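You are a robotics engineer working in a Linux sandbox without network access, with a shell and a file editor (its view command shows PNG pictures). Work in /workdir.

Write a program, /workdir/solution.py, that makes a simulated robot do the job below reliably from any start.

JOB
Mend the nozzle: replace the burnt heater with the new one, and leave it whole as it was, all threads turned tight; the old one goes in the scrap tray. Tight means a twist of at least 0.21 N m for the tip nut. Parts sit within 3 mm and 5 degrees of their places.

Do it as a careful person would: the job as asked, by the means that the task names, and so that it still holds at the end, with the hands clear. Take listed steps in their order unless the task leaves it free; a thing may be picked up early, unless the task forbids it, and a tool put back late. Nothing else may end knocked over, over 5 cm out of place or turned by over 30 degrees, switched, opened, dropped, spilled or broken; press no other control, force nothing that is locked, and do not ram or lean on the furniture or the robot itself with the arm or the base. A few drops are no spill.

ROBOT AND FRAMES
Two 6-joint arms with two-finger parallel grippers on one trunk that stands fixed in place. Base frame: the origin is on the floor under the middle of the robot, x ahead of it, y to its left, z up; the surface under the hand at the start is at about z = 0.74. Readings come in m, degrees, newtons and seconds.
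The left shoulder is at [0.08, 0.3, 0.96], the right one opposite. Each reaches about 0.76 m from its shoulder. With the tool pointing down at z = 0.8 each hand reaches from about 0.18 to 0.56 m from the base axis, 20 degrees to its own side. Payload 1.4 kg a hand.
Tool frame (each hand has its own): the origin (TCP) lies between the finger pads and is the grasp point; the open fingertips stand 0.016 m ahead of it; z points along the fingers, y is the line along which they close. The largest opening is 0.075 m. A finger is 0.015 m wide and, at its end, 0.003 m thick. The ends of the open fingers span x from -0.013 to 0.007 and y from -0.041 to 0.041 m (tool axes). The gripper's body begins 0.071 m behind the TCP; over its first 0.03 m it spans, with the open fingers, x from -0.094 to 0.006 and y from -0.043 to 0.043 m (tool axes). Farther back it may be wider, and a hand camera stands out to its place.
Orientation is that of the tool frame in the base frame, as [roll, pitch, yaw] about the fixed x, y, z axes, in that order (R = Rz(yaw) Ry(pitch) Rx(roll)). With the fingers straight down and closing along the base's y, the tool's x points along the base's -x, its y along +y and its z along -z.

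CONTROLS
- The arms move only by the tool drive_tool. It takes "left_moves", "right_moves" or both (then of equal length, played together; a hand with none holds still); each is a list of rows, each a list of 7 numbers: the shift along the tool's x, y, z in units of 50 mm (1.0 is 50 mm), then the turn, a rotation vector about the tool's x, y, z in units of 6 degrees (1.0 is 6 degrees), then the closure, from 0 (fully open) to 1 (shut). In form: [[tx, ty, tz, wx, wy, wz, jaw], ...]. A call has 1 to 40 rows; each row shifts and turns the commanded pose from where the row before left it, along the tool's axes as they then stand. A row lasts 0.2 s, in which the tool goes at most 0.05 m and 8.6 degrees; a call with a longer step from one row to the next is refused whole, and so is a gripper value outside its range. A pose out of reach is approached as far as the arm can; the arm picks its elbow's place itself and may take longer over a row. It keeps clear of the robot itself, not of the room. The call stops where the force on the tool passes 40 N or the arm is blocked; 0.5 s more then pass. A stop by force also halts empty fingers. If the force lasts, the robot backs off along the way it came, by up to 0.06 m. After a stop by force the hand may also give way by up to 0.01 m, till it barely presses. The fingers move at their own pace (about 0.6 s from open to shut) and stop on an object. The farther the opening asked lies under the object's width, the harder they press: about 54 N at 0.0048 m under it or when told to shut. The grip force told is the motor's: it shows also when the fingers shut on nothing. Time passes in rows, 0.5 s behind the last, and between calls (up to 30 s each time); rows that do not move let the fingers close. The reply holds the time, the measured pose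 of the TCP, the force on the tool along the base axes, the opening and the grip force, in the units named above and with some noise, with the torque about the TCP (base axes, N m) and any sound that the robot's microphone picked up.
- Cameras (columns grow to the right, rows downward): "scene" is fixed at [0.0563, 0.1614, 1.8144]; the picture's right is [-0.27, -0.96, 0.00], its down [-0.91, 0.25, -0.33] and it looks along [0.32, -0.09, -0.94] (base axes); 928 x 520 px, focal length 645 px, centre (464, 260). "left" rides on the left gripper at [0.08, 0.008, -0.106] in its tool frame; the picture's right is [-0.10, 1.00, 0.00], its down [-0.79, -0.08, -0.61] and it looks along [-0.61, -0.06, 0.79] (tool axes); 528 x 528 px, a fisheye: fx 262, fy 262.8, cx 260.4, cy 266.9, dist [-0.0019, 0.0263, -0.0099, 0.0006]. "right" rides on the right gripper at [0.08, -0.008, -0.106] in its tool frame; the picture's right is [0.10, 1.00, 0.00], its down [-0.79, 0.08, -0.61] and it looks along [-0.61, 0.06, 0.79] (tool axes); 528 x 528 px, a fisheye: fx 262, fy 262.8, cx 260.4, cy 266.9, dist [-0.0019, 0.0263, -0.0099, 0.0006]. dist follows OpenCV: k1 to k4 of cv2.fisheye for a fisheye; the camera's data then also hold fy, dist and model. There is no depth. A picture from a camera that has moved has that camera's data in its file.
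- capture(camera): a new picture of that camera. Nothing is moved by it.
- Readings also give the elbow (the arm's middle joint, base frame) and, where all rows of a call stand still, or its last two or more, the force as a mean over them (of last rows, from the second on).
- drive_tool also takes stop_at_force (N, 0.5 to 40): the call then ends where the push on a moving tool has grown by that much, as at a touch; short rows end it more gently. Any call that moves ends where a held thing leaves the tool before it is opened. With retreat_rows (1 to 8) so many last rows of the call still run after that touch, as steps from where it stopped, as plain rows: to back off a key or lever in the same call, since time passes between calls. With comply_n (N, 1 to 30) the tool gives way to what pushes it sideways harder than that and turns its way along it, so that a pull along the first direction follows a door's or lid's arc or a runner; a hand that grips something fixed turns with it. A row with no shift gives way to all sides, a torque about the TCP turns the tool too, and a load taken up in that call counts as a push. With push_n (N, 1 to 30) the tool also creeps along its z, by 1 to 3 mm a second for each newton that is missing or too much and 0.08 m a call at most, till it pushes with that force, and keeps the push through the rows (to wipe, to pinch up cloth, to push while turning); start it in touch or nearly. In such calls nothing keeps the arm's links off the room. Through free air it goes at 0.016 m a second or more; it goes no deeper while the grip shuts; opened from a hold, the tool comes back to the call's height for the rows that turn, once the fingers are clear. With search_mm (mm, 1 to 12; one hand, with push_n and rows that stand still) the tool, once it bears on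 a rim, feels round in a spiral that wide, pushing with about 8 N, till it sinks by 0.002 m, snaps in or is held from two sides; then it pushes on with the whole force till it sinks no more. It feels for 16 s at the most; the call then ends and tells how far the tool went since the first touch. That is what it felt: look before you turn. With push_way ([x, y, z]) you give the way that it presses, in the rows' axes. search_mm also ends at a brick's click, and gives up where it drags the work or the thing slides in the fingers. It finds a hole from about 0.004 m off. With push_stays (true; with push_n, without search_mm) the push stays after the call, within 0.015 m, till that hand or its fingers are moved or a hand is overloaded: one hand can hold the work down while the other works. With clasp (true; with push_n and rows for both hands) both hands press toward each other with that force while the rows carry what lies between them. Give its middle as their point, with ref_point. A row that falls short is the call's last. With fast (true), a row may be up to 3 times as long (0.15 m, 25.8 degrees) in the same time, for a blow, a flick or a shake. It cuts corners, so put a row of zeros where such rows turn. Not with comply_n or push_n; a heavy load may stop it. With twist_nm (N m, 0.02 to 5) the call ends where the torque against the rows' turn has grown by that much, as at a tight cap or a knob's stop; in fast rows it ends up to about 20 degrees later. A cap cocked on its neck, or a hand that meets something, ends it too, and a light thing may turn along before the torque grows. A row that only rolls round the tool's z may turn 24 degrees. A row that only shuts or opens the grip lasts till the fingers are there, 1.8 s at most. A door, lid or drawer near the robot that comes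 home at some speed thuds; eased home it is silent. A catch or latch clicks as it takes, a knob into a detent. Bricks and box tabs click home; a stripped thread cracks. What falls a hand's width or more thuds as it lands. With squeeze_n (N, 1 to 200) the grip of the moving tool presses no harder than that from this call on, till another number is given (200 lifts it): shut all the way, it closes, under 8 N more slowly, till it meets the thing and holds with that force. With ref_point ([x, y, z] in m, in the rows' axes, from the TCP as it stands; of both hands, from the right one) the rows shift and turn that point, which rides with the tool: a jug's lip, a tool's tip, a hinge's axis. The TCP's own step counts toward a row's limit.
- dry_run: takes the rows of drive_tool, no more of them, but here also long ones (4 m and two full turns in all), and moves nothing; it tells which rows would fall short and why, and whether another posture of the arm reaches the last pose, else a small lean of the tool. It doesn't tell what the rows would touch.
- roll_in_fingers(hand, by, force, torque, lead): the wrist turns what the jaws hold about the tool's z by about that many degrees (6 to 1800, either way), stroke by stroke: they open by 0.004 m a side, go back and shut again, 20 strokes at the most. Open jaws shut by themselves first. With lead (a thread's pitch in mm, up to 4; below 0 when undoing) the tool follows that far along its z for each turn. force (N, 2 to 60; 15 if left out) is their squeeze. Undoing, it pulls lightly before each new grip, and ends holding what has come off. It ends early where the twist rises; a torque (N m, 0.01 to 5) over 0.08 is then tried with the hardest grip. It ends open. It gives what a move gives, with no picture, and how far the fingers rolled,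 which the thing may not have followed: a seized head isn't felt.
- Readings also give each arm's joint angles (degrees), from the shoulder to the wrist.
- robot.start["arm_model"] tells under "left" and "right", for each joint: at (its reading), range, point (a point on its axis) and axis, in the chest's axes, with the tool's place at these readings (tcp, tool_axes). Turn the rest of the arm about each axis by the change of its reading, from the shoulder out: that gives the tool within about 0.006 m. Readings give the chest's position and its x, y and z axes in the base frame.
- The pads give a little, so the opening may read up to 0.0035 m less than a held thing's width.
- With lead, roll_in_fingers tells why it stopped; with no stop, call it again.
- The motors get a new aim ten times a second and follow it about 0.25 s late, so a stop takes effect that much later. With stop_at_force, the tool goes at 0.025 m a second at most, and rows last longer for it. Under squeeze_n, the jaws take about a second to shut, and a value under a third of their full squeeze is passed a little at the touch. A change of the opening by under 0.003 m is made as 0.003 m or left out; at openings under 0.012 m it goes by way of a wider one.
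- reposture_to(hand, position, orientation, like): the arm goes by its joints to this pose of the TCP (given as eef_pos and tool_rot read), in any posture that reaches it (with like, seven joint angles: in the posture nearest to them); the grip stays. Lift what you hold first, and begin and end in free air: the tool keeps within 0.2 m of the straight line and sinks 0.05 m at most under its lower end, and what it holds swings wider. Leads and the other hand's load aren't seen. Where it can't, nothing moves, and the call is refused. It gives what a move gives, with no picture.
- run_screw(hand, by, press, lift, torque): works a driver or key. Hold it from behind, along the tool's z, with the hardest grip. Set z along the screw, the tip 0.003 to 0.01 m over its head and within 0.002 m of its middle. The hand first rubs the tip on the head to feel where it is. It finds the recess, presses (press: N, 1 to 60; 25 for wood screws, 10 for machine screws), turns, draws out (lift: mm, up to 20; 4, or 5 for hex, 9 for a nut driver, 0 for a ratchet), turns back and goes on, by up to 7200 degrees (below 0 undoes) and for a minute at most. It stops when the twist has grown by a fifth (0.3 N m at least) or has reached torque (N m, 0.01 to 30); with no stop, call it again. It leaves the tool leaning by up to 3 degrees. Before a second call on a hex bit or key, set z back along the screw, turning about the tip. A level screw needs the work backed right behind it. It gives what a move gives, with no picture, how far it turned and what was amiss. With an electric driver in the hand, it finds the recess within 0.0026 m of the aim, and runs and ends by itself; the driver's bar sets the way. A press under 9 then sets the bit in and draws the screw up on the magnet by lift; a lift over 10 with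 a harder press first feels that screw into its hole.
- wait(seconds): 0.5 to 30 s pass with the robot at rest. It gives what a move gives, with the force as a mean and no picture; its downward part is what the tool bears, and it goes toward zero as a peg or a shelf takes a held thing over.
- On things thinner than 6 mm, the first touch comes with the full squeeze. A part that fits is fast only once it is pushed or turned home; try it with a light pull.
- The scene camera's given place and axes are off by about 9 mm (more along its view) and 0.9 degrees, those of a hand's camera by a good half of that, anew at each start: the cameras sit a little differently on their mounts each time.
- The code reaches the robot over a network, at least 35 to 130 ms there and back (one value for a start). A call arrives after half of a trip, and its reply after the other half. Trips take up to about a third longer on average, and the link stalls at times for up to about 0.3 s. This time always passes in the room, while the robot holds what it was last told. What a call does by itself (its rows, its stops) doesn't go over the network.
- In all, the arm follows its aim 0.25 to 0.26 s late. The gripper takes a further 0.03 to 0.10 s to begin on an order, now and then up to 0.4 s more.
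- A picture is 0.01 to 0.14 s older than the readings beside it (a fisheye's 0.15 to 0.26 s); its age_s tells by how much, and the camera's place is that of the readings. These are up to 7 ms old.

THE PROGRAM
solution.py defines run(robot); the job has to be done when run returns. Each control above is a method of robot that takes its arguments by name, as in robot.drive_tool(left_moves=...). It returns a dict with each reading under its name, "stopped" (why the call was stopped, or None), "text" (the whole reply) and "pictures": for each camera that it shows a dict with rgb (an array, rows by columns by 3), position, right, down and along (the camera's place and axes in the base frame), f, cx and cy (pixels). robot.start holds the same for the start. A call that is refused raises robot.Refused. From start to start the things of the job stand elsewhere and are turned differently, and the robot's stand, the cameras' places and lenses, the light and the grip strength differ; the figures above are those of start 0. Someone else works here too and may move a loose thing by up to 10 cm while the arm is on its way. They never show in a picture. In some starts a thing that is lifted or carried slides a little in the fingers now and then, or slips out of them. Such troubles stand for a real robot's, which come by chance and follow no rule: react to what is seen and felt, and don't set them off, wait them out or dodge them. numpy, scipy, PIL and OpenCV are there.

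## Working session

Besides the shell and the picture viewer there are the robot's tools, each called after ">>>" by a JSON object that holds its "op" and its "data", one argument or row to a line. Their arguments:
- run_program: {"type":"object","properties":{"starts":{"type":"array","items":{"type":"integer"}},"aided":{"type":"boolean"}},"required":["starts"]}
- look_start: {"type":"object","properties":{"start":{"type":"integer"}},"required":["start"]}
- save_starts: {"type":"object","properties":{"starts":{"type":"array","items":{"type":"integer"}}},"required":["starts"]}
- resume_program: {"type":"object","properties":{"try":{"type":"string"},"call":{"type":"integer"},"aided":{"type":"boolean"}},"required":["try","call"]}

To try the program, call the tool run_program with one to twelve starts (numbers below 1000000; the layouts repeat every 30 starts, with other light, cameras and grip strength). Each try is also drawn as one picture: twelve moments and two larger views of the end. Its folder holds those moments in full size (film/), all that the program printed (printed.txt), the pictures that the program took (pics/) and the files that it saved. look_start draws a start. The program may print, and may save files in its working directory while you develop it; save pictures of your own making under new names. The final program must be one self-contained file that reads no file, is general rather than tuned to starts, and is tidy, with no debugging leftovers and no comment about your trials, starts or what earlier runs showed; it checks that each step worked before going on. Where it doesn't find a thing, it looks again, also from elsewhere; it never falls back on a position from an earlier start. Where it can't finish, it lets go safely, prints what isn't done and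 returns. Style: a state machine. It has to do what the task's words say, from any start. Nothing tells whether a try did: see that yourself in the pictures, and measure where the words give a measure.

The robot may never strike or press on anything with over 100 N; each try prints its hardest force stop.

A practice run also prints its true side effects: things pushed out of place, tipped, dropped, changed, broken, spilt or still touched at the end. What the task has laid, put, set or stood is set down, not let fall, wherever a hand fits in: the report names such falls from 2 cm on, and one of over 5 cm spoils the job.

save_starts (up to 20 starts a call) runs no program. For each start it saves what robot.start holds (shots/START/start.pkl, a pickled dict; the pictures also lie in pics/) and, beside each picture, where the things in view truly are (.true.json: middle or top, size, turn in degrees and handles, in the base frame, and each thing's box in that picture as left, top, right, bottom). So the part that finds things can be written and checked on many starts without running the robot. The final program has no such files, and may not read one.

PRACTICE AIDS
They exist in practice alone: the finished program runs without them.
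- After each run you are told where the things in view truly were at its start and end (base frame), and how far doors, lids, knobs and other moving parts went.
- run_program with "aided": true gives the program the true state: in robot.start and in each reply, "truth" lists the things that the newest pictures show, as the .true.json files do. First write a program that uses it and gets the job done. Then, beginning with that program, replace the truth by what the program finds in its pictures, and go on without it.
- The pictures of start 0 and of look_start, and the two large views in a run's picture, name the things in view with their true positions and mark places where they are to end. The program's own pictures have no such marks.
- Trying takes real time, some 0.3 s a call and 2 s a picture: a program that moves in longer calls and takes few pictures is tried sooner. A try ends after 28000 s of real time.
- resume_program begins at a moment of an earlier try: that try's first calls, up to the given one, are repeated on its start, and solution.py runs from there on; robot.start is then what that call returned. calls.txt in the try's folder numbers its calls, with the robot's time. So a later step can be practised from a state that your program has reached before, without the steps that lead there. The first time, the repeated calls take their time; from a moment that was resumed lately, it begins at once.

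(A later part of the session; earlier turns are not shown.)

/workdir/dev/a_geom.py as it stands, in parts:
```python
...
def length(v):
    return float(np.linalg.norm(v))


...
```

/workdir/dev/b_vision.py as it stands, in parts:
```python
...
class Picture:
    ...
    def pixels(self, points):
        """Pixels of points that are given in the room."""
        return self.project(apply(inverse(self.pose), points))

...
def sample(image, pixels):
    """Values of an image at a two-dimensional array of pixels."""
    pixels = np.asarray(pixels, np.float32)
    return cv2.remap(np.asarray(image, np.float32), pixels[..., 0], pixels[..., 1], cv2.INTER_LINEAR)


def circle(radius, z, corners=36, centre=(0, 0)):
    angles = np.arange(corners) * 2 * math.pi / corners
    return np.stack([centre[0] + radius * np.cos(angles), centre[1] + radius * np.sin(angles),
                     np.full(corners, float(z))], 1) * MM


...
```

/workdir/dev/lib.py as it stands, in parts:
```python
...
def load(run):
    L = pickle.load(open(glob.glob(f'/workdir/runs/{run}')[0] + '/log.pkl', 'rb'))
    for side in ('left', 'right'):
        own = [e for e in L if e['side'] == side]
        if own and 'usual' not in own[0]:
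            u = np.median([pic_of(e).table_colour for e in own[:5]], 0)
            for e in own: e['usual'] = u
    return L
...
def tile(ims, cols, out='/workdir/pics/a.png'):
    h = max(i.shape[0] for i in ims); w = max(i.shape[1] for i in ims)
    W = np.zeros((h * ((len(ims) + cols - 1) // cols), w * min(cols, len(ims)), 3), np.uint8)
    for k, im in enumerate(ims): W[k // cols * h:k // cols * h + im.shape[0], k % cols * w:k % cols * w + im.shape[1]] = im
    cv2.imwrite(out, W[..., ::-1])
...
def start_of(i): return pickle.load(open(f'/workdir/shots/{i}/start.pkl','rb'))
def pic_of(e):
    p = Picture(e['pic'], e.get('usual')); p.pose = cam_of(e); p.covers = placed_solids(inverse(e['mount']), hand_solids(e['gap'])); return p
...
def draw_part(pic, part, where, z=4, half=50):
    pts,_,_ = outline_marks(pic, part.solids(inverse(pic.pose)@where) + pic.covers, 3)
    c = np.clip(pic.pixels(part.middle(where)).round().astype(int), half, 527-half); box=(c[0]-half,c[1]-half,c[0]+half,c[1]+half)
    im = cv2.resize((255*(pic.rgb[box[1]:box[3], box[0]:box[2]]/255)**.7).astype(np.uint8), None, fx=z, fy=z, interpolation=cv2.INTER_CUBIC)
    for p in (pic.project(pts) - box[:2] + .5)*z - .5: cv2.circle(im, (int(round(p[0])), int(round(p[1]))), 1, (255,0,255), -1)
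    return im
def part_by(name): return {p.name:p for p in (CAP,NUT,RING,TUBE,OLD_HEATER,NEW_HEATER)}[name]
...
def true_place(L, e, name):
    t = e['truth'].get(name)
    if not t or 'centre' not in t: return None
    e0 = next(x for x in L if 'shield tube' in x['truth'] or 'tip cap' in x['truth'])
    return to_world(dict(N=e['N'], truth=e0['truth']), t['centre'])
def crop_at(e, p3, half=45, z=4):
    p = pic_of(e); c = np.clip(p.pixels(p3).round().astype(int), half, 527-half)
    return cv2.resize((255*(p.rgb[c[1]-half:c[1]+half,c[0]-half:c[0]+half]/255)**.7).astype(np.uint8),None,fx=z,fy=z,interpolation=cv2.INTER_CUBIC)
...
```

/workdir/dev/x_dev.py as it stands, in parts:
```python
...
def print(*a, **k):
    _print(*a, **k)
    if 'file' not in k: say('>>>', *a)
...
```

>>> {"op": "run_program", "data": {
  "starts": [0,26,27,28,3,1,2,4,5,6],
  "aided": true
}}

```text
start 0: the program ran to its end; ended at 1403 s after 944 calls; force stops 0; side effects: hn burnt was dropped, not set down; hn heater was dropped, not set down; hn shield was dropped, not set down; picture: runs/034_start0/film.png
truly, at the start (base frame, m): new heater middle [0.28, -0.023, 0.768], turned -23.0 degrees; shield tube middle [0.48, 0.1, 0.823], turned -90.0 degrees; insulating ring middle [0.48, 0.1, 0.853], turned -90.0 degrees; tip nut middle [0.48, 0.1, 0.865], turned -90.0 degrees; tip cap middle [0.48, 0.1, 0.881], turned -90.0 degrees; burnt heater middle [0.48, 0.1, 0.817], turned -90.0 degrees; scrap top [0.5, -0.18, 0.744], turned -90.0 degrees; scrap tray middle [0.5, -0.18, 0.754], turned -90.0 degrees; core middle [0.249, 0.08, 0.764], turned -78.0 degrees; leaflet middle [0.758, 0.129, 0.873], turned -99.0 degrees
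truly, at the end (base frame, m): new heater middle [0.48, 0.1, 0.817], turned -73.0 degrees; shield tube middle [0.48, 0.1, 0.823], turned -53.0 degrees; insulating ring middle [0.48, 0.1, 0.853], turned 137.0 degrees; tip nut middle [0.48, 0.1, 0.865], turned -79.0 degrees; tip cap middle [0.48, 0.1, 0.881], turned 10.0 degrees; burnt heater middle [0.503, -0.181, 0.771], turned 154.0 degrees; scrap top [0.5, -0.18, 0.744], turned -90.0 degrees; scrap tray middle [0.5, -0.18, 0.754], turned -90.0 degrees; core middle [0.248, 0.081, 0.764], turned -78.0 degrees
Trouble: (test drop) the tip cap has left the fingers.
Trouble: (test drop) the shield tube has left the fingers.
Trouble: (test drop) the burnt heater has left the fingers.
Trouble: (test drop) the new heater has left the fingers.
Trouble: (test drop) the insulating ring has left the fingers.
The nozzle is mended.
end wind_up clock 1402.6 calls 944

start 26: the program ran to its end; ended at 1263 s after 877 calls; force stops 0; side effects: none; picture: runs/034_start26/film.png
truly, at the start (base frame, m): new heater middle [0.334, 0.174, 0.768], turned -122.0 degrees; shield tube middle [0.48, 0.2, 0.823], turned -90.0 degrees; insulating ring middle [0.48, 0.2, 0.853], turned -90.0 degrees; tip nut middle [0.48, 0.2, 0.865], turned -90.0 degrees; tip cap middle [0.48, 0.2, 0.881], turned -90.0 degrees; burnt heater middle [0.48, 0.2, 0.817], turned -90.0 degrees; scrap top [0.481, -0.011, 0.744], turned 97.0 degrees; core middle [0.249, 0.18, 0.764], turned -78.0 degrees; scrap tray middle [0.481, -0.011, 0.754], turned 97.0 degrees; leaflet middle [0.749, 0.073, 0.873], turned -98.0 degrees
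truly, at the end (base frame, m): new heater middle [0.48, 0.2, 0.817], turned -91.0 degrees; shield tube middle [0.48, 0.2, 0.823], turned -88.0 degrees; insulating ring middle [0.48, 0.2, 0.853], turned -87.0 degrees; tip nut middle [0.48, 0.2, 0.865], turned -8.0 degrees; tip cap middle [0.48, 0.2, 0.881], turned -87.0 degrees; burnt heater middle [0.479, -0.009, 0.771], turned 32.0 degrees; scrap top [0.481, -0.011, 0.744], turned 97.0 degrees; core middle [0.249, 0.18, 0.764], turned -78.0 degrees
Trouble: (test drop) the tip cap has left the fingers.
Trouble: (test drop) the tip nut has left the fingers.
Trouble: (test drop) the insulating ring has left the fingers.
Trouble: (test drop) the burnt heater has left the fingers.
The nozzle is mended.
end wind_up clock 1262.5 calls 877

start 27: the program ran to its end; ended at 4351 s after 2113 calls; force stops 0; side effects: none; picture: runs/034_start27/film.png
truly, at the start (base frame, m): new heater middle [0.325, -0.081, 0.768], turned 21.0 degrees; shield tube middle [0.48, 0.05, 0.823], turned -90.0 degrees; insulating ring middle [0.48, 0.05, 0.853], turned -90.0 degrees; tip nut middle [0.48, 0.05, 0.865], turned -90.0 degrees; tip cap middle [0.48, 0.05, 0.881], turned -90.0 degrees; burnt heater middle [0.48, 0.05, 0.817], turned -90.0 degrees; scrap top [0.546, -0.096, 0.744], turned 112.0 degrees; scrap tray middle [0.546, -0.096, 0.754], turned 112.0 degrees; core middle [0.249, 0.03, 0.764], turned -78.0 degrees; leaflet middle [0.789, 0.102, 0.873], turned -75.0 degrees
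truly, at the end (base frame, m): new heater middle [0.48, 0.05, 0.818], turned -5.0 degrees; shield tube middle [0.48, 0.05, 0.823], turned -82.0 degrees; insulating ring middle [0.455, 0.36, 0.757], turned -85.0 degrees; tip nut middle [0.483, 0.39, 0.746], turned -128.0 degrees; tip cap middle [0.451, 0.369, 0.751], turned -175.0 degrees; burnt heater middle [0.531, -0.078, 0.771], turned 4.0 degrees; scrap top [0.546, -0.096, 0.744], turned 112.0 degrees; scrap tray middle [0.546, -0.096, 0.754], turned 112.0 degrees
Trouble: (test drop) the tip cap has left the fingers.
Trouble: (test drop) the tip nut has left the fingers.
Trouble: (test drop) the burnt heater has left the fingers.
Trouble: (test drop) the new heater has left the fingers.
Trouble: (test drop) the insulating ring has left the fingers.
Trouble: the insulating ring isn't where it was.
Trouble: no hand can get at the insulating ring.
Trouble: the insulating ring isn't where it was.
Trouble: no hand can get at the insulating ring.
Trouble: the insulating ring isn't where it was.
Trouble: the insulating ring isn't where it was.
Trouble: no hand can get at the insulating ring.
Trouble: the insulating ring isn't where it was.
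Trouble: the insulating ring isn't where it was.
Not done: the insulating ring isn't fitted; the tip nut isn't fitted; the tip cap isn't fitted; the tip nut isn't tightened.
end wind_up clock 4351.4 calls 2113

start 28: the program ran to its end; ended at 3139 s after 1453 calls; force stops 0; side effects: hn burnt was dropped, not set down; picture: runs/034_start28/film.png
truly, at the start (base frame, m): new heater middle [0.426, 0.052, 0.768], turned 158.0 degrees; shield tube middle [0.48, 0.15, 0.823], turned -90.0 degrees; insulating ring middle [0.48, 0.15, 0.853], turned -90.0 degrees; tip nut middle [0.48, 0.15, 0.865], turned -90.0 degrees; tip cap middle [0.48, 0.15, 0.881], turned -90.0 degrees; burnt heater middle [0.48, 0.15, 0.817], turned -90.0 degrees; scrap top [0.565, -0.006, 0.744], turned 89.0 degrees; core middle [0.249, 0.13, 0.764], turned -78.0 degrees; scrap tray middle [0.565, -0.006, 0.754], turned 89.0 degrees; leaflet middle [0.787, 0.144, 0.873], turned -74.0 degrees
truly, at the end (base frame, m): new heater middle [0.426, 0.052, 0.768], turned 158.0 degrees; shield tube middle [0.373, 0.186, 0.765], turned -92.0 degrees; insulating ring middle [0.486, 0.331, 0.745], turned -67.0 degrees; tip nut middle [0.357, 0.263, 0.746], turned -34.0 degrees; tip cap middle [0.42, 0.296, 0.748], turned -70.0 degrees; burnt heater middle [0.195, 0.037, 0.755], turned -141.0 degrees; scrap top [0.565, -0.006, 0.744], turned 89.0 degrees; core middle [0.245, 0.139, 0.764], turned -74.0 degrees
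Trouble: the burnt heater has left the fingers.
Trouble: (test drop) the burnt heater has left the fingers.
Trouble: the burnt heater isn't where it was.
Trouble: the burnt heater isn't where it was.
Trouble: the burnt heater isn't where it was.
Trouble: the burnt heater isn't where it was.
Trouble: the burnt heater isn't where it was.
Trouble: the burnt heater isn't where it was.
Not done: the new heater isn't fitted; the shield tube isn't fitted; the insulating ring isn't fitted; the tip nut isn't fitted; the tip cap isn't fitted; the tip nut isn't tightened; the burnt heater isn't in the scrap tray.
end wind_up clock 3138.7 calls 1453

start 3: the program ran to its end; ended at 726 s after 417 calls; force stops 0; side effects: hn burnt was dropped, not set down; picture: runs/034_start3/film.png
truly, at the start (base frame, m): new heater middle [0.646, -0.066, 0.768], turned 50.0 degrees; shield tube middle [0.48, 0.1, 0.823], turned -90.0 degrees; insulating ring middle [0.48, 0.1, 0.853], turned -90.0 degrees; tip nut middle [0.48, 0.1, 0.865], turned -90.0 degrees; tip cap middle [0.48, 0.1, 0.881], turned -90.0 degrees; burnt heater middle [0.48, 0.1, 0.817], turned -90.0 degrees; scrap top [0.5, -0.18, 0.744], turned -90.0 degrees; scrap tray middle [0.5, -0.18, 0.754], turned -90.0 degrees; leaflet middle [0.675, 0.215, 0.873], turned -93.0 degrees; core middle [0.249, 0.08, 0.764], turned -78.0 degrees
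truly, at the end (base frame, m): new heater middle [0.646, -0.066, 0.768], turned 50.0 degrees; shield tube middle [0.373, 0.162, 0.765], turned -90.0 degrees; insulating ring middle [0.379, 0.241, 0.745], turned -76.0 degrees; tip nut middle [0.458, 0.267, 0.755], turned 134.0 degrees; burnt heater middle [0.161, 0.017, 0.755], turned -103.0 degrees; scrap top [0.5, -0.18, 0.744], turned -90.0 degrees; scrap tray middle [0.5, -0.18, 0.754], turned -90.0 degrees; leaflet middle [0.675, 0.215, 0.873], turned -93.0 degrees; core middle [0.249, 0.08, 0.764], turned -78.0 degrees
Trouble: (test drop) the tip cap has left the fingers.
Trouble: (test drop) the tip nut has left the fingers.
Trouble: (test drop) the burnt heater has left the fingers.
The burnt heater is nowhere to be seen within reach.
Not done: the new heater isn't fitted; the shield tube isn't fitted; the insulating ring isn't fitted; the tip nut isn't fitted; the tip cap isn't fitted; the tip nut isn't tightened; the burnt heater isn't in the scrap tray.
end wind_up clock 726.1 calls 417

start 1: the program ran to its end; ended at 1032 s after 778 calls; force stops 0; side effects: hn burnt was dropped, not set down; picture: runs/034_start1/film.png
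truly, at the start (base frame, m): new heater middle [0.588, 0.097, 0.768], turned -61.0 degrees; shield tube middle [0.48, 0.05, 0.823], turned -90.0 degrees; insulating ring middle [0.48, 0.05, 0.853], turned -90.0 degrees; tip nut middle [0.48, 0.05, 0.865], turned -90.0 degrees; tip cap middle [0.48, 0.05, 0.881], turned -90.0 degrees; burnt heater middle [0.48, 0.05, 0.817], turned -90.0 degrees; scrap top [0.479, -0.153, 0.744], turned 106.0 degrees; scrap tray middle [0.479, -0.153, 0.754], turned 106.0 degrees; core middle [0.249, 0.03, 0.764], turned -78.0 degrees; leaflet middle [0.79, 0.117, 0.873], turned -71.0 degrees
truly, at the end (base frame, m): new heater middle [0.48, 0.05, 0.817], turned -72.0 degrees; shield tube middle [0.48, 0.05, 0.823], turned -92.0 degrees; insulating ring middle [0.48, 0.05, 0.853], turned -92.0 degrees; tip nut middle [0.48, 0.05, 0.865], turned 160.0 degrees; tip cap middle [0.48, 0.05, 0.881], turned -15.0 degrees; burnt heater middle [0.468, -0.147, 0.759], turned -146.0 degrees; scrap top [0.477, -0.154, 0.744], turned 107.0 degrees; scrap tray middle [0.477, -0.154, 0.754], turned 107.0 degrees; core middle [0.249, 0.03, 0.764], turned -78.0 degrees
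Trouble: (test drop) the tip cap has left the fingers.
Trouble: (test drop) the tip nut has left the fingers.
Trouble: (test drop) the burnt heater has left the fingers.
The nozzle is mended.
end wind_up clock 1031.8 calls 778

start 2: the program ran to its end; ended at 5278 s after 1285 calls; force stops 0; side effects: hn burnt was dropped, not set down; hn heater was dropped, not set down; hn shield was dropped, not set down; picture: runs/034_start2/film.png
truly, at the start (base frame, m): new heater middle [0.557, -0.076, 0.768], turned -3.0 degrees; shield tube middle [0.48, 0.05, 0.823], turned -90.0 degrees; insulating ring middle [0.48, 0.05, 0.853], turned -90.0 degrees; tip nut middle [0.48, 0.05, 0.865], turned -90.0 degrees; tip cap middle [0.48, 0.05, 0.881], turned -90.0 degrees; burnt heater middle [0.48, 0.05, 0.817], turned -90.0 degrees; scrap top [0.5, -0.23, 0.744], turned -90.0 degrees; scrap tray middle [0.5, -0.23, 0.754], turned -90.0 degrees; core middle [0.249, 0.03, 0.764], turned -78.0 degrees; leaflet middle [0.697, 0.001, 0.873], turned -87.0 degrees
truly, at the end (base frame, m): new heater middle [0.48, 0.05, 0.818], turned -99.0 degrees; shield tube middle [0.185, 0.112, 0.759], turned -131.0 degrees; insulating ring middle [0.28, 0.042, 0.745], turned 171.0 degrees; tip nut middle [0.439, 0.19, 0.746], turned -45.0 degrees; tip cap middle [0.364, 0.194, 0.748], turned -76.0 degrees; burnt heater middle [0.498, -0.232, 0.771], turned 103.0 degrees; scrap top [0.5, -0.23, 0.744], turned -90.0 degrees; scrap tray middle [0.5, -0.23, 0.754], turned -90.0 degrees; core middle [0.249, 0.03, 0.764], turned -78.0 degrees
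Trouble: (test drop) the tip cap has left the fingers.
Trouble: (test drop) the insulating ring has left the fingers.
Trouble: (test drop) the burnt heater has left the fingers.
Trouble: (test drop) the new heater has left the fingers.
Trouble: the left hand was stopped: stopped in row 1 (left hand): the held thing left the tool; the commanded pose is now the measured one.
Trouble: (test drop) the shield tube has left the fingers.
Trouble: the shield tube isn't where it was.
Trouble: the shield tube isn't where it was.
Trouble: the shield tube isn't where it was.
Trouble: the shield tube isn't where it was.
Trouble: the shield tube isn't where it was.
Trouble: the shield tube isn't where it was.
Not done: the shield tube isn't fitted; the insulating ring isn't fitted; the tip nut isn't fitted; the tip cap isn't fitted; the tip nut isn't tightened.
end wind_up clock 5278.5 calls 1285

start 4: the program ran to its end; ended at 1529 s after 731 calls; force stops 0; side effects: hn scrap was pushed out of place; hn burnt was dropped, not set down; picture: runs/034_start4/film.png
truly, at the start (base frame, m): new heater middle [0.35, 0.079, 0.768], turned -36.0 degrees; shield tube middle [0.48, 0.1, 0.823], turned -90.0 degrees; insulating ring middle [0.48, 0.1, 0.853], turned -90.0 degrees; tip nut middle [0.48, 0.1, 0.865], turned -90.0 degrees; tip cap middle [0.48, 0.1, 0.881], turned -90.0 degrees; burnt heater middle [0.48, 0.1, 0.817], turned -90.0 degrees; scrap top [0.45, -0.123, 0.744], turned 9.0 degrees; scrap tray middle [0.45, -0.123, 0.754], turned 9.0 degrees; core middle [0.249, 0.08, 0.764], turned -78.0 degrees
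truly, at the end (base frame, m): new heater middle [0.35, 0.079, 0.768], turned -36.0 degrees; shield tube middle [0.403, 0.257, 0.765], turned -71.0 degrees; insulating ring middle [0.501, 0.245, 0.745], turned -71.0 degrees; tip nut middle [0.405, 0.18, 0.746], turned -152.0 degrees; tip cap middle [0.447, 0.195, 0.748], turned -79.0 degrees; burnt heater middle [0.428, -0.221, 0.769], turned 145.0 degrees; scrap top [0.448, -0.182, 0.744], turned 33.0 degrees; scrap tray middle [0.448, -0.182, 0.754], turned 33.0 degrees; core middle [0.249, 0.08, 0.764], turned -78.0 degrees
Trouble: (test drop) the tip cap has left the fingers.
Trouble: (test drop) the tip nut has left the fingers.
Trouble: (test drop) the burnt heater has left the fingers.
Trouble: the burnt heater isn't where it was.
Trouble: the burnt heater isn't where it was.
Trouble: the burnt heater isn't where it was.
Trouble: the burnt heater isn't where it was.
Trouble: the burnt heater isn't where it was.
Trouble: the burnt heater isn't where it was.
Not done: the new heater isn't fitted; the shield tube isn't fitted; the insulating ring isn't fitted; the tip nut isn't fitted; the tip cap isn't fitted; the tip nut isn't tightened; the burnt heater isn't in the scrap tray.
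end wind_up clock 1529.4 calls 731

start 5: the program ran to its end; ended at 1243 s after 659 calls; force stops 0; side effects: none; picture: runs/034_start5/film.png
truly, at the start (base frame, m): new heater middle [0.537, 0.319, 0.768], turned -35.0 degrees; shield tube middle [0.48, 0.2, 0.823], turned -90.0 degrees; insulating ring middle [0.48, 0.2, 0.853], turned -90.0 degrees; tip nut middle [0.48, 0.2, 0.865], turned -90.0 degrees; tip cap middle [0.48, 0.2, 0.881], turned -90.0 degrees; burnt heater middle [0.48, 0.2, 0.817], turned -90.0 degrees; scrap top [0.512, 0.014, 0.744], turned 22.0 degrees; core middle [0.249, 0.18, 0.764], turned -78.0 degrees; scrap tray middle [0.512, 0.014, 0.754], turned 22.0 degrees; leaflet middle [0.755, 0.088, 0.873], turned -87.0 degrees
truly, at the end (base frame, m): new heater middle [0.534, 0.373, 0.755], turned -104.0 degrees; shield tube middle [0.476, 0.387, 0.758], turned -52.0 degrees; insulating ring middle [0.353, 0.301, 0.745], turned -75.0 degrees; tip nut middle [0.418, 0.337, 0.755], turned -114.0 degrees; tip cap middle [0.418, 0.253, 0.748], turned -62.0 degrees; burnt heater middle [0.51, 0.014, 0.771], turned -119.0 degrees; scrap top [0.512, 0.014, 0.744], turned 22.0 degrees; core middle [0.249, 0.18, 0.764], turned -78.0 degrees
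Trouble: the tip nut has left the fingers.
Trouble: (test drop) the shield tube has left the fingers.
Trouble: (test drop) the new heater has left the fingers.
Trouble: the new heater isn't where it was.
Trouble: the new heater isn't where it was.
Trouble: the new heater isn't where it was.
Trouble: the new heater isn't where it was.
Trouble: the new heater isn't where it was.
Trouble: the new heater isn't where it was.
Not done: the new heater isn't fitted; the shield tube isn't fitted; the insulating ring isn't fitted; the tip nut isn't fitted; the tip cap isn't fitted; the tip nut isn't tightened.
end wind_up clock 1243.3 calls 659

start 6: the program ran to its end; ended at 2203 s after 1017 calls; force stops 0; side effects: hn burnt was dropped, not set down; picture: runs/034_start6/film.png
truly, at the start (base frame, m): new heater middle [0.399, 0.016, 0.768], turned 19.0 degrees; shield tube middle [0.48, 0.1, 0.823], turned -90.0 degrees; insulating ring middle [0.48, 0.1, 0.853], turned -90.0 degrees; tip nut middle [0.48, 0.1, 0.865], turned -90.0 degrees; tip cap middle [0.48, 0.1, 0.881], turned -90.0 degrees; burnt heater middle [0.48, 0.1, 0.817], turned -90.0 degrees; scrap top [0.565, -0.064, 0.744], turned -84.0 degrees; core middle [0.249, 0.08, 0.764], turned -78.0 degrees; scrap tray middle [0.565, -0.064, 0.754], turned -84.0 degrees; leaflet middle [0.751, 0.153, 0.873], turned -87.0 degrees
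truly, at the end (base frame, m): new heater middle [0.391, 0.015, 0.768], turned 24.0 degrees; shield tube middle [0.339, 0.238, 0.765], turned -98.0 degrees; insulating ring middle [0.423, 0.236, 0.745], turned -74.0 degrees; tip nut middle [0.446, 0.591, 0.746], turned -39.0 degrees; tip cap middle [0.221, 0.162, 0.748], turned -9.0 degrees; burnt heater middle [0.419, 0.031, 0.754], turned -170.0 degrees; scrap top [0.565, -0.064, 0.744], turned -84.0 degrees; core middle [0.249, 0.08, 0.764], turned -78.0 degrees
Trouble: (test drop) the tip cap has left the fingers.
Trouble: (test drop) the tip nut has left the fingers.
Trouble: (test drop) the burnt heater has left the fingers.
Trouble: the burnt heater isn't where it was.
Trouble: the burnt heater isn't where it was.
Trouble: the burnt heater isn't where it was.
Trouble: the burnt heater isn't where it was.
Trouble: the burnt heater isn't where it was.
Trouble: the burnt heater isn't where it was.
Not done: the new heater isn't fitted; the shield tube isn't fitted; the insulating ring isn't fitted; the tip nut isn't fitted; the tip cap isn't fitted; the tip nut isn't tightened; the burnt heater isn't in the scrap tray.
end wind_up clock 2202.6 calls 1017
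```

```bash
cd /workdir/dev; for s in 27 28 2 4 5 6; do echo "--- $s"; tac /workdir/runs/034_start$s/dev.txt | sed '/test drop/q' | tac | grep " lay \|spot .*r=0.025\|>>>" | sed 's/   */ /g; s/False False//; s/np.float64//g' | cut -c1-185 | head -12; done
```

```text
--- 27
[ 539 778.9] >>> Trouble: (test drop) the insulating ring has left the fingers.
[ 551 796.1] lay insulating ring [441.9 360.4 759. ] axis=[ 0.92 0.38 -0. ] err=[ 2. -2.1 2. ] truetilt=131 [(0.36, 0), (0.25, 0), (0.1, 0), (0.09, 0)]
[ 659 1053.4] spot insulating ring r=0.025 ->  ('true', array([439.9, 362.4, 757. ]), 131, [(0.08, 0)])
[ 659 1053.4] >>> Trouble: the insulating ring isn't where it was.
[ 776 1321.2] lay insulating ring [434.2 34.5 767.5] axis=[0.72 0.11 0.69] err=[ -5.7 -327.9 10.5] truetilt=131 [(0.33, 1), (0.32, 1), (0.3, 1), (0.28, 1)]
[ 879 1571.9] spot insulating ring r=0.025 -> True [428.1 35.4 764.8] axis=[0.62 0.03 0.79] err=[ -8.7 -327. 11.7] truetilt=131 scores=[(0.38, 1), (0.16, 1), (0.13, 1), (0.13, 1)]
[ 882 1574.9] spot insulating ring r=0.025 -> True [437.7 62.9 756.4] axis=[0.45 0.01 0.9 ] err=[ 0.1 -299.5 3.9] truetilt=131 scores=[(0.38, 1), (0.12, 1), (0.08, 1), (0.08, 1)]
[ 883 1576.7] >>> Trouble: no hand can get at the insulating ring.
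[ 891 1592.5] lay insulating ring [442.6 360.6 758.6] axis=[0.99 0.14 0. ] err=[ 2.8 -1.8 1.6] truetilt=131 [(0.34, 0), (0.17, 0), (0.17, 1), (0.17, 1)]
[ 996 1843.0] spot insulating ring r=0.025 ->  ('true', array([439.9, 362.4, 757. ]), 131, [(0.08, 0), (0.06, 0)])
[ 996 1843.0] >>> Trouble: the insulating ring isn't where it was.
[1116 2104.7] lay insulating ring [434.3 34.3 768.3] axis=[0.75 0.1 0.65] err=[ -5.6 -328.1 11.3] truetilt=131 [(0.27, 1), (0.26, 1), (0.22, 1), (0.14, 0)]
--- 28
[ 299 453.4] >>> Trouble: (test drop) the burnt heater has left the fingers.
[ 381 641.3] lay burnt heater [ 477.4 -507. 756.3] axis=[ 1. -0.03 0. ] err=[ 293.9 -558.8 1.3] truetilt=90 [(0.27, 0), (0.27, 0), (0.24, 0), (0.23, 0)]
[ 410 709.2] spot burnt heater r=0.025 ->  ('true', array([183.6, 51.8, 755. ]), 90, [])
[ 410 709.2] >>> Trouble: the burnt heater isn't where it was.
[ 590 1131.9] lay burnt heater [ 475.5 -510.5 756. ] axis=[ 1. -0.04 0. ] err=[ 291.9 -562.3 1. ] truetilt=90 [(0.26, 0), (0.26, 0), (0.25, 0), (0.25, 0)]
[ 618 1199.6] spot burnt heater r=0.025 ->  ('true', array([183.6, 51.8, 755. ]), 90, [])
[ 618 1199.6] >>> Trouble: the burnt heater isn't where it was.
[ 798 1631.5] lay burnt heater [ 483.1 -510.7 755.4] axis=[ 1. -0.04 0. ] err=[ 299.5 -562.5 0.4] truetilt=90 [(0.3, 0), (0.28, 0), (0.25, 0), (0.24, 0)]
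[ 826 1701.0] spot burnt heater r=0.025 ->  ('true', array([183.6, 51.8, 755. ]), 90, [])
[ 826 1701.0] >>> Trouble: the burnt heater isn't where it was.
[1006 2111.6] lay burnt heater [ 468.7 -510.2 754.8] axis=[ 1. -0.03 0. ] err=[ 285.1 -562. -0.2] truetilt=90 [(0.28, 0), (0.28, 0), (0.23, 0), (0.22, 0)]
[1034 2174.0] spot burnt heater r=0.025 ->  ('true', array([183.6, 51.8, 755. ]), 90, [])
--- 2
[ 597 882.9] >>> Trouble: (test drop) the shield tube has left the fingers.
[ 606 892.4] lay shield tube [277.5 60. 763.4] axis=[-0. 0. -1.] err=[ 99.4 -54.7 4.4] truetilt=90 [(0.34, -1), (0.23, 0), (0.22, 0), (0.2, 0)]
[ 715 1651.1] spot shield tube r=0.025 ->  ('true', array([178.1, 114.7, 759. ]), 90, [(0.17, 0), (0.16, 0), (0.14, 0), (0.13, -1)])
[ 715 1651.1] >>> Trouble: the shield tube isn't where it was.
[ 720 1660.7] lay shield tube [412.3 189.1 768.2] axis=[ 0.72 -0.08 -0.69] err=[234.2 74.4 9.2] truetilt=90 [(0.28, -1), (0.25, -1), (0.2, 1), (0.16, -1)]
[ 723 1676.4] lay shield tube [403. 178.3 768.8] axis=[ 0.73 0.12 -0.67] err=[224.9 63.6 9.8] truetilt=90 [(0.3, -1), (0.2, 1), (0.19, -1), (0.19, 1)]
[ 732 1722.2] lay shield tube [418.1 185.1 769. ] axis=[ 0.65 0.01 -0.76] err=[240.1 70.4 10. ] truetilt=90 [(0.33, -1), (0.27, -1), (0.27, 1), (0.26, 1)]
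[ 771 1964.8] lay shield tube [483.7 144.6 758.6] axis=[ 1. -0. 0.] err=[305.6 30. -0.4] truetilt=90 [(0.34, 0), (0.33, 0), (0.27, 0), (0.26, 0)]
[ 828 2354.5] spot shield tube r=0.025 ->  ('true', array([178.1, 114.7, 759. ]), 90, [(0.11, 0), (0.11, 0), (0.08, 0), (0.07, 0)])
[ 828 2354.5] >>> Trouble: the shield tube isn't where it was.
[ 866 2562.7] lay shield tube [423.7 185.4 758.2] axis=[ 0.29 0.96 -0.01] err=[245.6 70.7 -0.8] truetilt=90 [(0.3, 0), (0.0, -1), (0.0, 0), (0.0, 0)]
[ 941 3079.9] spot shield tube r=0.025 ->  ('true', array([178.1, 114.7, 759. ]), 90, [(0.11, 0), (0.09, 0), (0.08, 0), (0.08, 0)])
--- 4
[ 267 408.2] >>> Trouble: (test drop) the burnt heater has left the fingers.
[ 273 415.3] lay burnt heater [ 402.7 -225.1 766.5] axis=[-0.16 -0.92 0.37] err=[-0.4 -1.6 -2.5] truetilt=116 [(0.35, 0), (0.33, 1), (0.29, 1), (0.28, 1)]
[ 276 422.2] lay burnt heater [ 402.3 -225. 768. ] axis=[-0.13 -0.92 0.37] err=[-0.7 -1.4 -1. ] truetilt=116 [(0.47, 0), (0.29, 0), (0.29, 0), (0.28, 1)]
[ 284 448.6] spot burnt heater r=0.025 -> True [ 405.8 -213. 748.7] axis=[-0.05 -0.74 0.67] err=[ 1.5 -9.7 -1.8] truetilt=116 scores=[(0.33, 1), (0.12, 0), (0.1, 0), (0.1, 0)]
[ 287 451.8] spot burnt heater r=0.025 ->  ('true', array([ 403. , -223.6, 769. ]), 116, [(0.08, 0), (0.07, 0), (0.05, 1), (0.04, 0)])
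[ 287 451.8] >>> Trouble: the burnt heater isn't where it was.
[ 292 462.8] lay burnt heater [ 410.3 -226.3 767.5] axis=[-0.17 -0.87 0.46] err=[ 7.3 -2.7 -1.5] truetilt=116 [(0.47, 0), (0.33, 0), (0.33, 0), (0.32, 0)]
[ 298 479.6] lay burnt heater [ 413.3 -224.9 770.1] axis=[-0.17 -0.87 0.45] err=[10.3 -1.3 1.1] truetilt=116 [(0.54, 0), (0.41, 0), (0.4, 0), (0.39, 0)]
[ 303 494.4] spot burnt heater r=0.025 -> True [ 406.2 -210.7 743.4] axis=[-0.05 -0.71 0.7 ] err=[ 1.9 -6.6 -6.3] truetilt=116 scores=[(0.43, 1), (0.35, 0), (0.11, 0), (0.09, 1)]
[ 306 497.9] spot burnt heater r=0.025 ->  ('true', array([ 403. , -223.6, 769. ]), 116, [(0.06, 0), (0.06, 0), (0.04, 0), (0.04, 0)])
[ 306 497.9] >>> Trouble: the burnt heater isn't where it was.
[ 373 661.9] lay burnt heater [ 406. -225.5 771.4] axis=[-0.17 -0.87 0.46] err=[ 2.9 -2. 2.4] truetilt=116 [(0.51, 0), (0.41, 0), (0.4, 0), (0.36, 0)]
--- 5
[ 403 731.2] >>> Trouble: (test drop) the new heater has left the fingers.
[ 412 740.4] lay new heater [536.6 369.1 752. ] axis=[-0.95 0.3 -0. ] err=[ 2.4 2.6 -3. ] truetilt=90 [(0.46, 0), (0.45, 0), (0.43, 0), (0.42, 0)]
[ 416 748.7] spot new heater r=0.025 ->  ('true', array([534.2, 366.5, 755. ]), 90, [(0.15, 0), (0.05, 0), (0.05, 0), (0.04, 0)])
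[ 416 748.7] >>> Trouble: the new heater isn't where it was.
[ 421 756.4] lay new heater [534.9 368.9 753. ] axis=[ 0.96 -0.27 -0. ] err=[ 0.6 2.4 -2. ] truetilt=90 [(0.49, 0), (0.48, 0), (0.47, 0), (0.16, 0)]
[ 424 762.4] lay new heater [535.7 366.1 752.9] axis=[-0.95 0.31 -0. ] err=[ 1.5 -0.3 -2.1] truetilt=90 [(0.54, 0), (0.54, 0), (0.53, 0), (0.17, 0)]
[ 428 772.6] spot new heater r=0.025 ->  ('true', array([534.2, 366.5, 755. ]), 90, [(0.13, 0), (0.05, 0), (0.04, 0), (0.04, 0)])
[ 428 772.6] >>> Trouble: the new heater isn't where it was.
[ 433 780.5] lay new heater [535.3 368.9 752.5] axis=[ 0.96 -0.28 -0. ] err=[ 1.1 2.4 -2.5] truetilt=90 [(0.55, 0), (0.54, 0), (0.54, 0), (0.16, 0)]
[ 466 847.0] lay new heater [537.6 367.6 752.5] axis=[-0.96 0.29 0. ] err=[ 3.4 1.2 -2.5] truetilt=90 [(0.63, 0), (0.63, 0), (0.62, 0), (0.62, 0)]
[ 470 857.3] spot new heater r=0.025 ->  ('true', array([534.2, 366.5, 755. ]), 90, [(0.14, 0), (0.05, 0), (0.05, 0), (0.04, 0)])
[ 470 857.3] >>> Trouble: the new heater isn't where it was.
--- 6
[ 403 694.6] >>> Trouble: (test drop) the burnt heater has left the fingers.
[ 409 701.0] lay burnt heater [412.7 34. 754.8] axis=[-0.17 0.98 0.01] err=[-0.9 0.4 0.8] truetilt=90 [(0.4, 0), (0.39, 0), (0.3, 0), (0.24, 0)]
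[ 413 713.1] spot burnt heater r=0.025 ->  ('true', array([413.6, 33.6, 754. ]), 90, [])
[ 413 713.1] >>> Trouble: the burnt heater isn't where it was.
[ 424 742.6] lay burnt heater [412.7 34.4 754.8] axis=[-0.18 0.98 0.01] err=[-0.9 0.8 0.8] truetilt=90 [(0.46, 0), (0.32, 0), (0.27, 1), (0.26, 0)]
[ 469 851.9] lay burnt heater [412.9 34.7 755. ] axis=[-0.17 0.98 0.01] err=[-0.7 1.1 1. ] truetilt=90 [(0.48, 0), (0.2, 0), (0.19, 0), (0.16, 1)]
[ 526 992.5] spot burnt heater r=0.025 ->  ('true', array([413.6, 33.6, 754. ]), 90, [(0.07, 0)])
[ 526 992.5] >>> Trouble: the burnt heater isn't where it was.
[ 653 1302.7] lay burnt heater [412.6 34.3 754.7] axis=[-0.18 0.98 0.01] err=[-1. 0.7 0.7] truetilt=90 [(0.44, 0), (0.44, 0), (0.36, 0), (0.31, 1)]
[ 657 1314.0] spot burnt heater r=0.025 ->  ('true', array([413.6, 33.6, 754. ]), 90, [(0.05, 0)])
[ 657 1314.0] >>> Trouble: the burnt heater isn't where it was.
[ 668 1344.2] lay burnt heater [412.6 35.2 755.6] axis=[-0.18 0.98 0.01] err=[-1. 1.5 1.6] truetilt=90 [(0.46, 0), (0.46, 0), (0.28, 0), (0.27, 1)]
```

```bash
cd /workdir/dev; cat > t24.py <<'E'
from lib import *
import sys
ims=[]
for run,name in (('034_start27','insulating ring'),('034_start4','burnt heater'),('034_start5','new heater'),('034_start6','burnt heater')):
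    L=load(run); part=part_by(name)
    ks=[k for k,e in enumerate(L) if e['tag']=='pick_up' and not e['hold'] and name in e['loose']]
    bad=[k for k in ks if k+1<len(L) and L[k+1]['tag']=='seek']
    k=bad[0]; print(run,bad)
    for kk in (k,bad[1]):
        e=L[kk]; p=pic_of(e); w=e['loose'][name]
        ims.append(draw_part(p,part,w,z=2,half=80))
    e=L[k+1]; ims.append(crop_at(e,true_place(L,e,name),half=80,z=2))
    e=L[k+2]; ims.append(crop_at(e,true_place(L,e,name),half=80,z=2))
tile(ims,4)
E
python3 t24.py
```

```text
034_start27 [112, 184, 220, 292, 328, 399, 471, 507]
034_start4 [33, 38, 75, 111, 148]
034_start5 [72, 75, 88, 130, 133]
034_start6 [75, 111, 153, 189, 231]
```

View /workdir/pics/a.png

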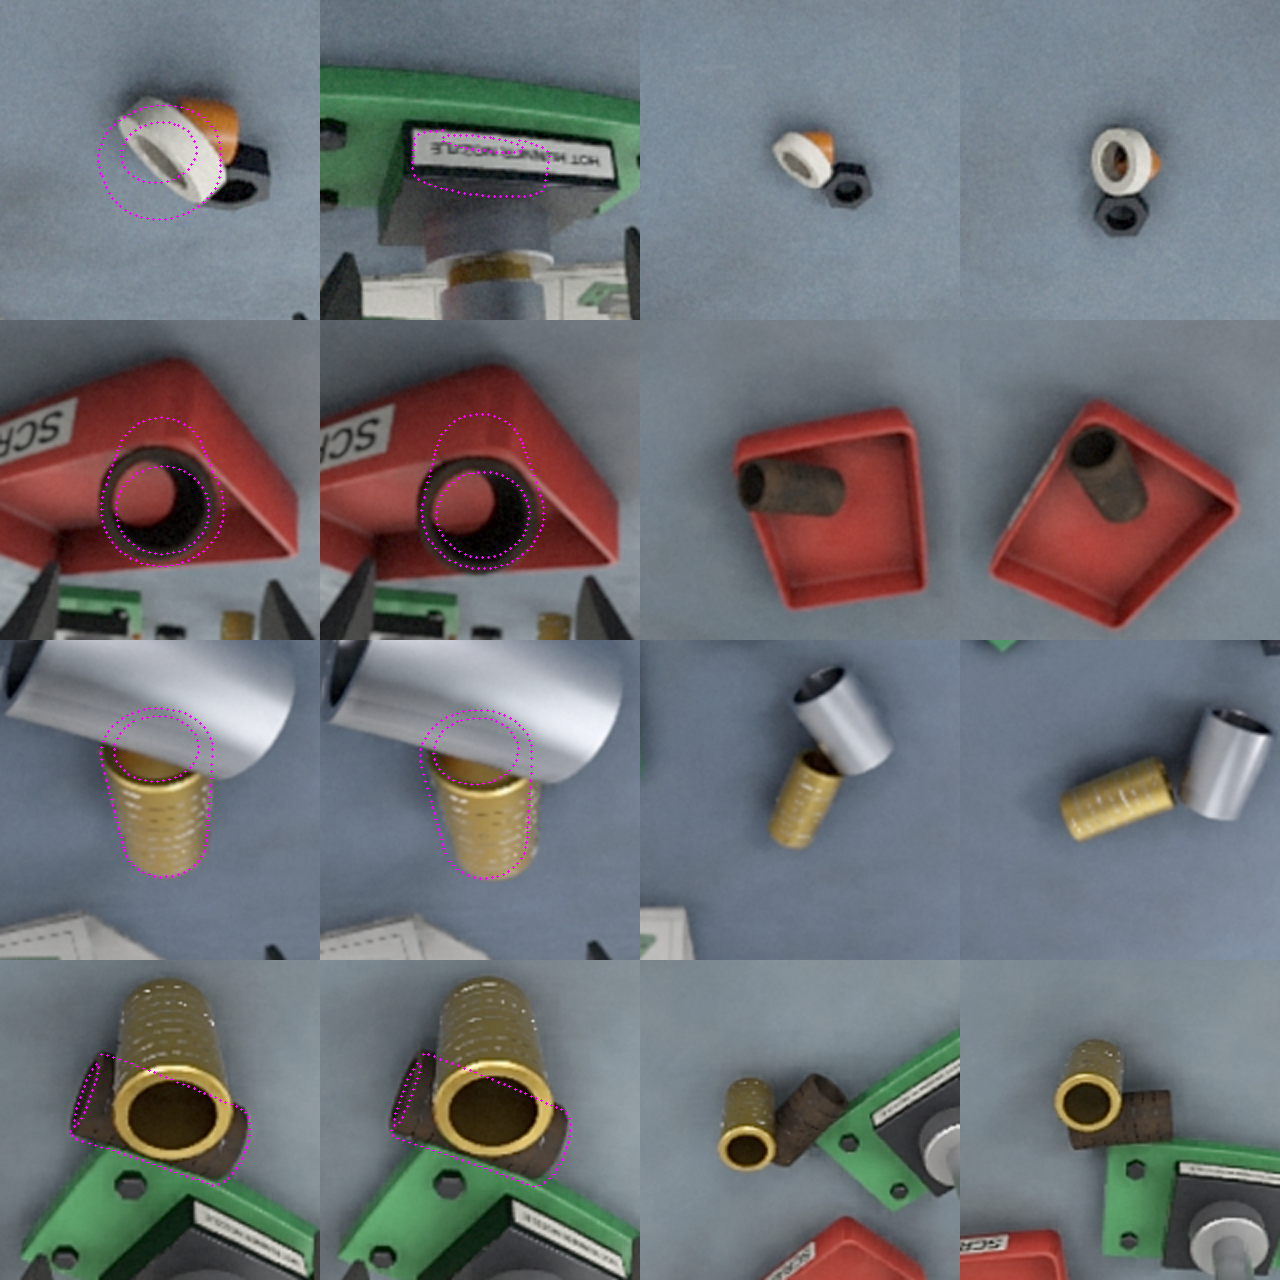

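```bash
cd /workdir/dev; cat > t25.py <<'E'
from lib import *
ims=[]
for i in (13,3):
    s=start_of(i)
    d=s['pictures']['scene']; C=np.array(d['position']); R=np.array([d['right'],d['down'],d['along']])
    def pr(p):
        v=R@(np.array(p)-C); return tuple(int(x) for x in (d['f']*v[0]/v[2]+d['cx'],d['f']*v[1]/v[2]+d['cy']))
    im=(255*(np.asarray(d['rgb'])/255)**.5).astype(np.uint8).copy()
    for y in np.arange(-.6,.61,.1):
        cv2.circle(im,pr([.145,y,.74]),2,(255,0,255),-1); cv2.circle(im,pr([.145,y,.86]),2,(0,255,0),-1)
    ims.append(im[:,130:800])
for run,name in (('034_start28','burnt heater'),('034_start3','burnt heater'),('034_start2','shield tube')):
    L=load(run); best=[]
    for k,e in enumerate(L):
        if e['tag']=='seek' and name in e['truth'] and e['truth'][name]['centre'][0]<.2:
            p=pic_of(e); t=true_place(L,e,name); px=p.pixels(t); best.append((length(px-264),k))
    best.sort(); print(run,best[:4])
    for _,k in best[:1]:
        e=L[k]; p=pic_of(e); im=(255*(p.rgb/255)**.55).astype(np.uint8).copy()
        for y in np.arange(-.3,.61,.02):
            for z,c in ((.74,(255,0,255)),(.86,(0,255,0))):
                cv2.circle(im,tuple(int(x) for x in p.pixels(np.array([.145,y,z]))),1,c,-1)
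        ims.append(im)
tile(ims[:4],2)
E
python3 t25.py
```

```text
034_start28 [(83.53542479710426, 169), (83.75314315981852, 236), (83.8497712216782, 370), (83.9134234759134, 303)]
034_start3 [(170.12407107006993, 74), (171.23575211392145, 44), (171.88503218018766, 59), (205.03247327339088, 42)]
034_start2 [(163.901989234828, 124), (164.5861354334292, 285), (165.48903183830572, 213), (165.5980091205512, 141)]
```

View /workdir/pics/a.png

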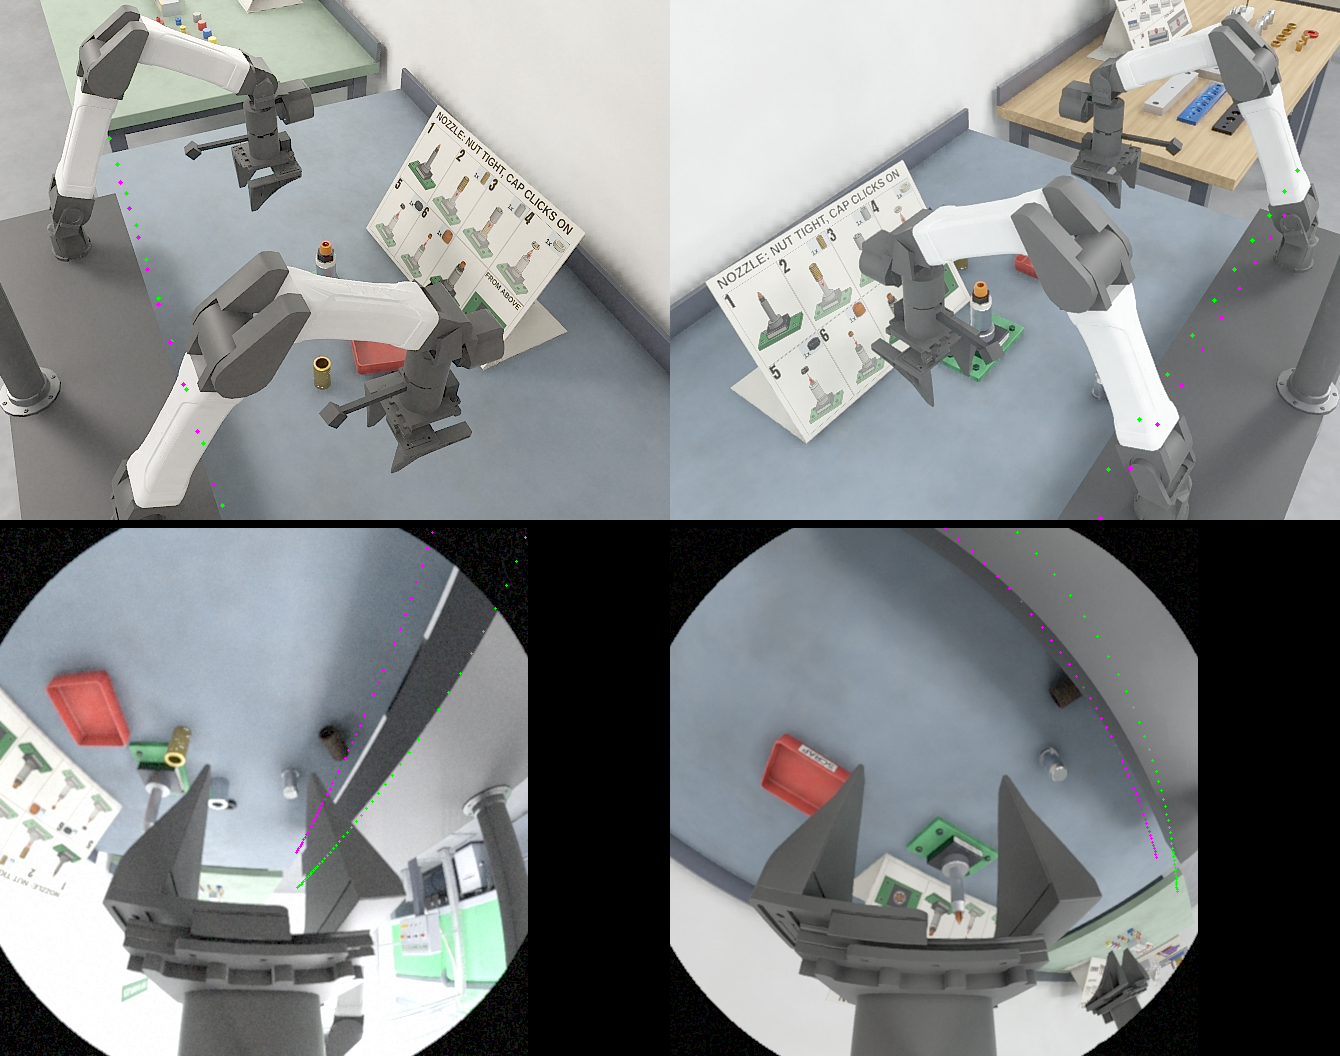

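```bash
cd /workdir/dev; cat > t26.py <<'E'
from lib import *
xs=np.arange(.08,.22,.001); zs=np.arange(.72,.92,.001); ys=np.arange(-.2,.2,.01)
ims=[]
for run in ('034_start28','034_start3','034_start2'):
    L=load(run); M=np.zeros((len(zs),len(xs))); N=M+1e-6
    for e in [e for e in L if e['tag']=='seek'][:72]:
        p=pic_of(e); g=np.linalg.norm(p.grain,axis=2)
        P=np.stack(np.meshgrid(zs,xs,ys,indexing='ij'),-1)[...,[1,2,0]]
        px=p.pixels(P.reshape(len(zs),-1,3))
        M+=sample(g,px).reshape(len(zs),len(xs),-1).sum(2); N+=sample(p.open_view,px).reshape(len(zs),len(xs),-1).sum(2)
    R=M/N; R[N<100]=0
    mx=cv2.dilate(R,np.ones((15,15))); pk=np.argwhere((R==mx)&(R>.3))
    print(run,[(round(xs[j],3),round(zs[i],3),round(R[i,j],2)) for i,j in pk].__repr__().replace('np.float64',''))
E
python3 t26.py
```

```text
034_start28 [((0.09), (0.72), (0.61)), ((0.121), (0.72), (0.53)), ((0.161), (0.72), (0.36)), ((0.217), (0.739), (0.58)), ((0.101), (0.757), (0.63)), ((0.139), (0.765), (0.74)), ((0.169), (0.791), (0.44)), ((0.151), (0.8), (0.74)), ((0.088), (0.801), (0.33)), ((0.175), (0.82), (0.46)), ((0.092), (0.826), (0.42)), ((0.219), (0.836), (0.5)), ((0.216), (0.854), (0.52)), ((0.148), (0.858), (0.81)), ((0.178), (0.878), (0.61)), ((0.217), (0.901), (0.49)), ((0.169), (0.907), (0.55)), ((0.148), (0.912), (0.35)), ((0.174), (0.919), (0.55)), ((0.08), (0.92), (0.65))]
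034_start3 [((0.219), (0.72), (0.42)), ((0.117), (0.726), (0.59)), ((0.14), (0.75), (0.65)), ((0.092), (0.795), (0.44)), ((0.179), (0.797), (0.55)), ((0.111), (0.81), (0.4)), ((0.165), (0.823), (0.46)), ((0.128), (0.824), (0.41)), ((0.21), (0.828), (0.44)), ((0.18), (0.866), (0.61)), ((0.183), (0.895), (0.47)), ((0.154), (0.897), (0.36)), ((0.187), (0.906), (0.47)), ((0.203), (0.918), (0.48)), ((0.157), (0.919), (0.36)), ((0.114), (0.92), (0.64))]
034_start2 [((0.1), (0.72), (0.55)), ((0.219), (0.727), (0.6)), ((0.168), (0.738), (0.31)), ((0.137), (0.749), (0.73)), ((0.167), (0.752), (0.31)), ((0.108), (0.755), (0.63)), ((0.142), (0.76), (0.73)), ((0.164), (0.779), (0.48)), ((0.153), (0.793), (0.81)), ((0.099), (0.821), (0.5)), ((0.219), (0.831), (0.48)), ((0.219), (0.851), (0.5)), ((0.154), (0.858), (0.91)), ((0.18), (0.871), (0.62)), ((0.2), (0.886), (0.52)), ((0.129), (0.895), (0.32)), ((0.141), (0.899), (0.31)), ((0.137), (0.908), (0.31)), ((0.088), (0.918), (0.62)), ((0.147), (0.919), (0.32)), ((0.194), (0.919), (0.45))]
```

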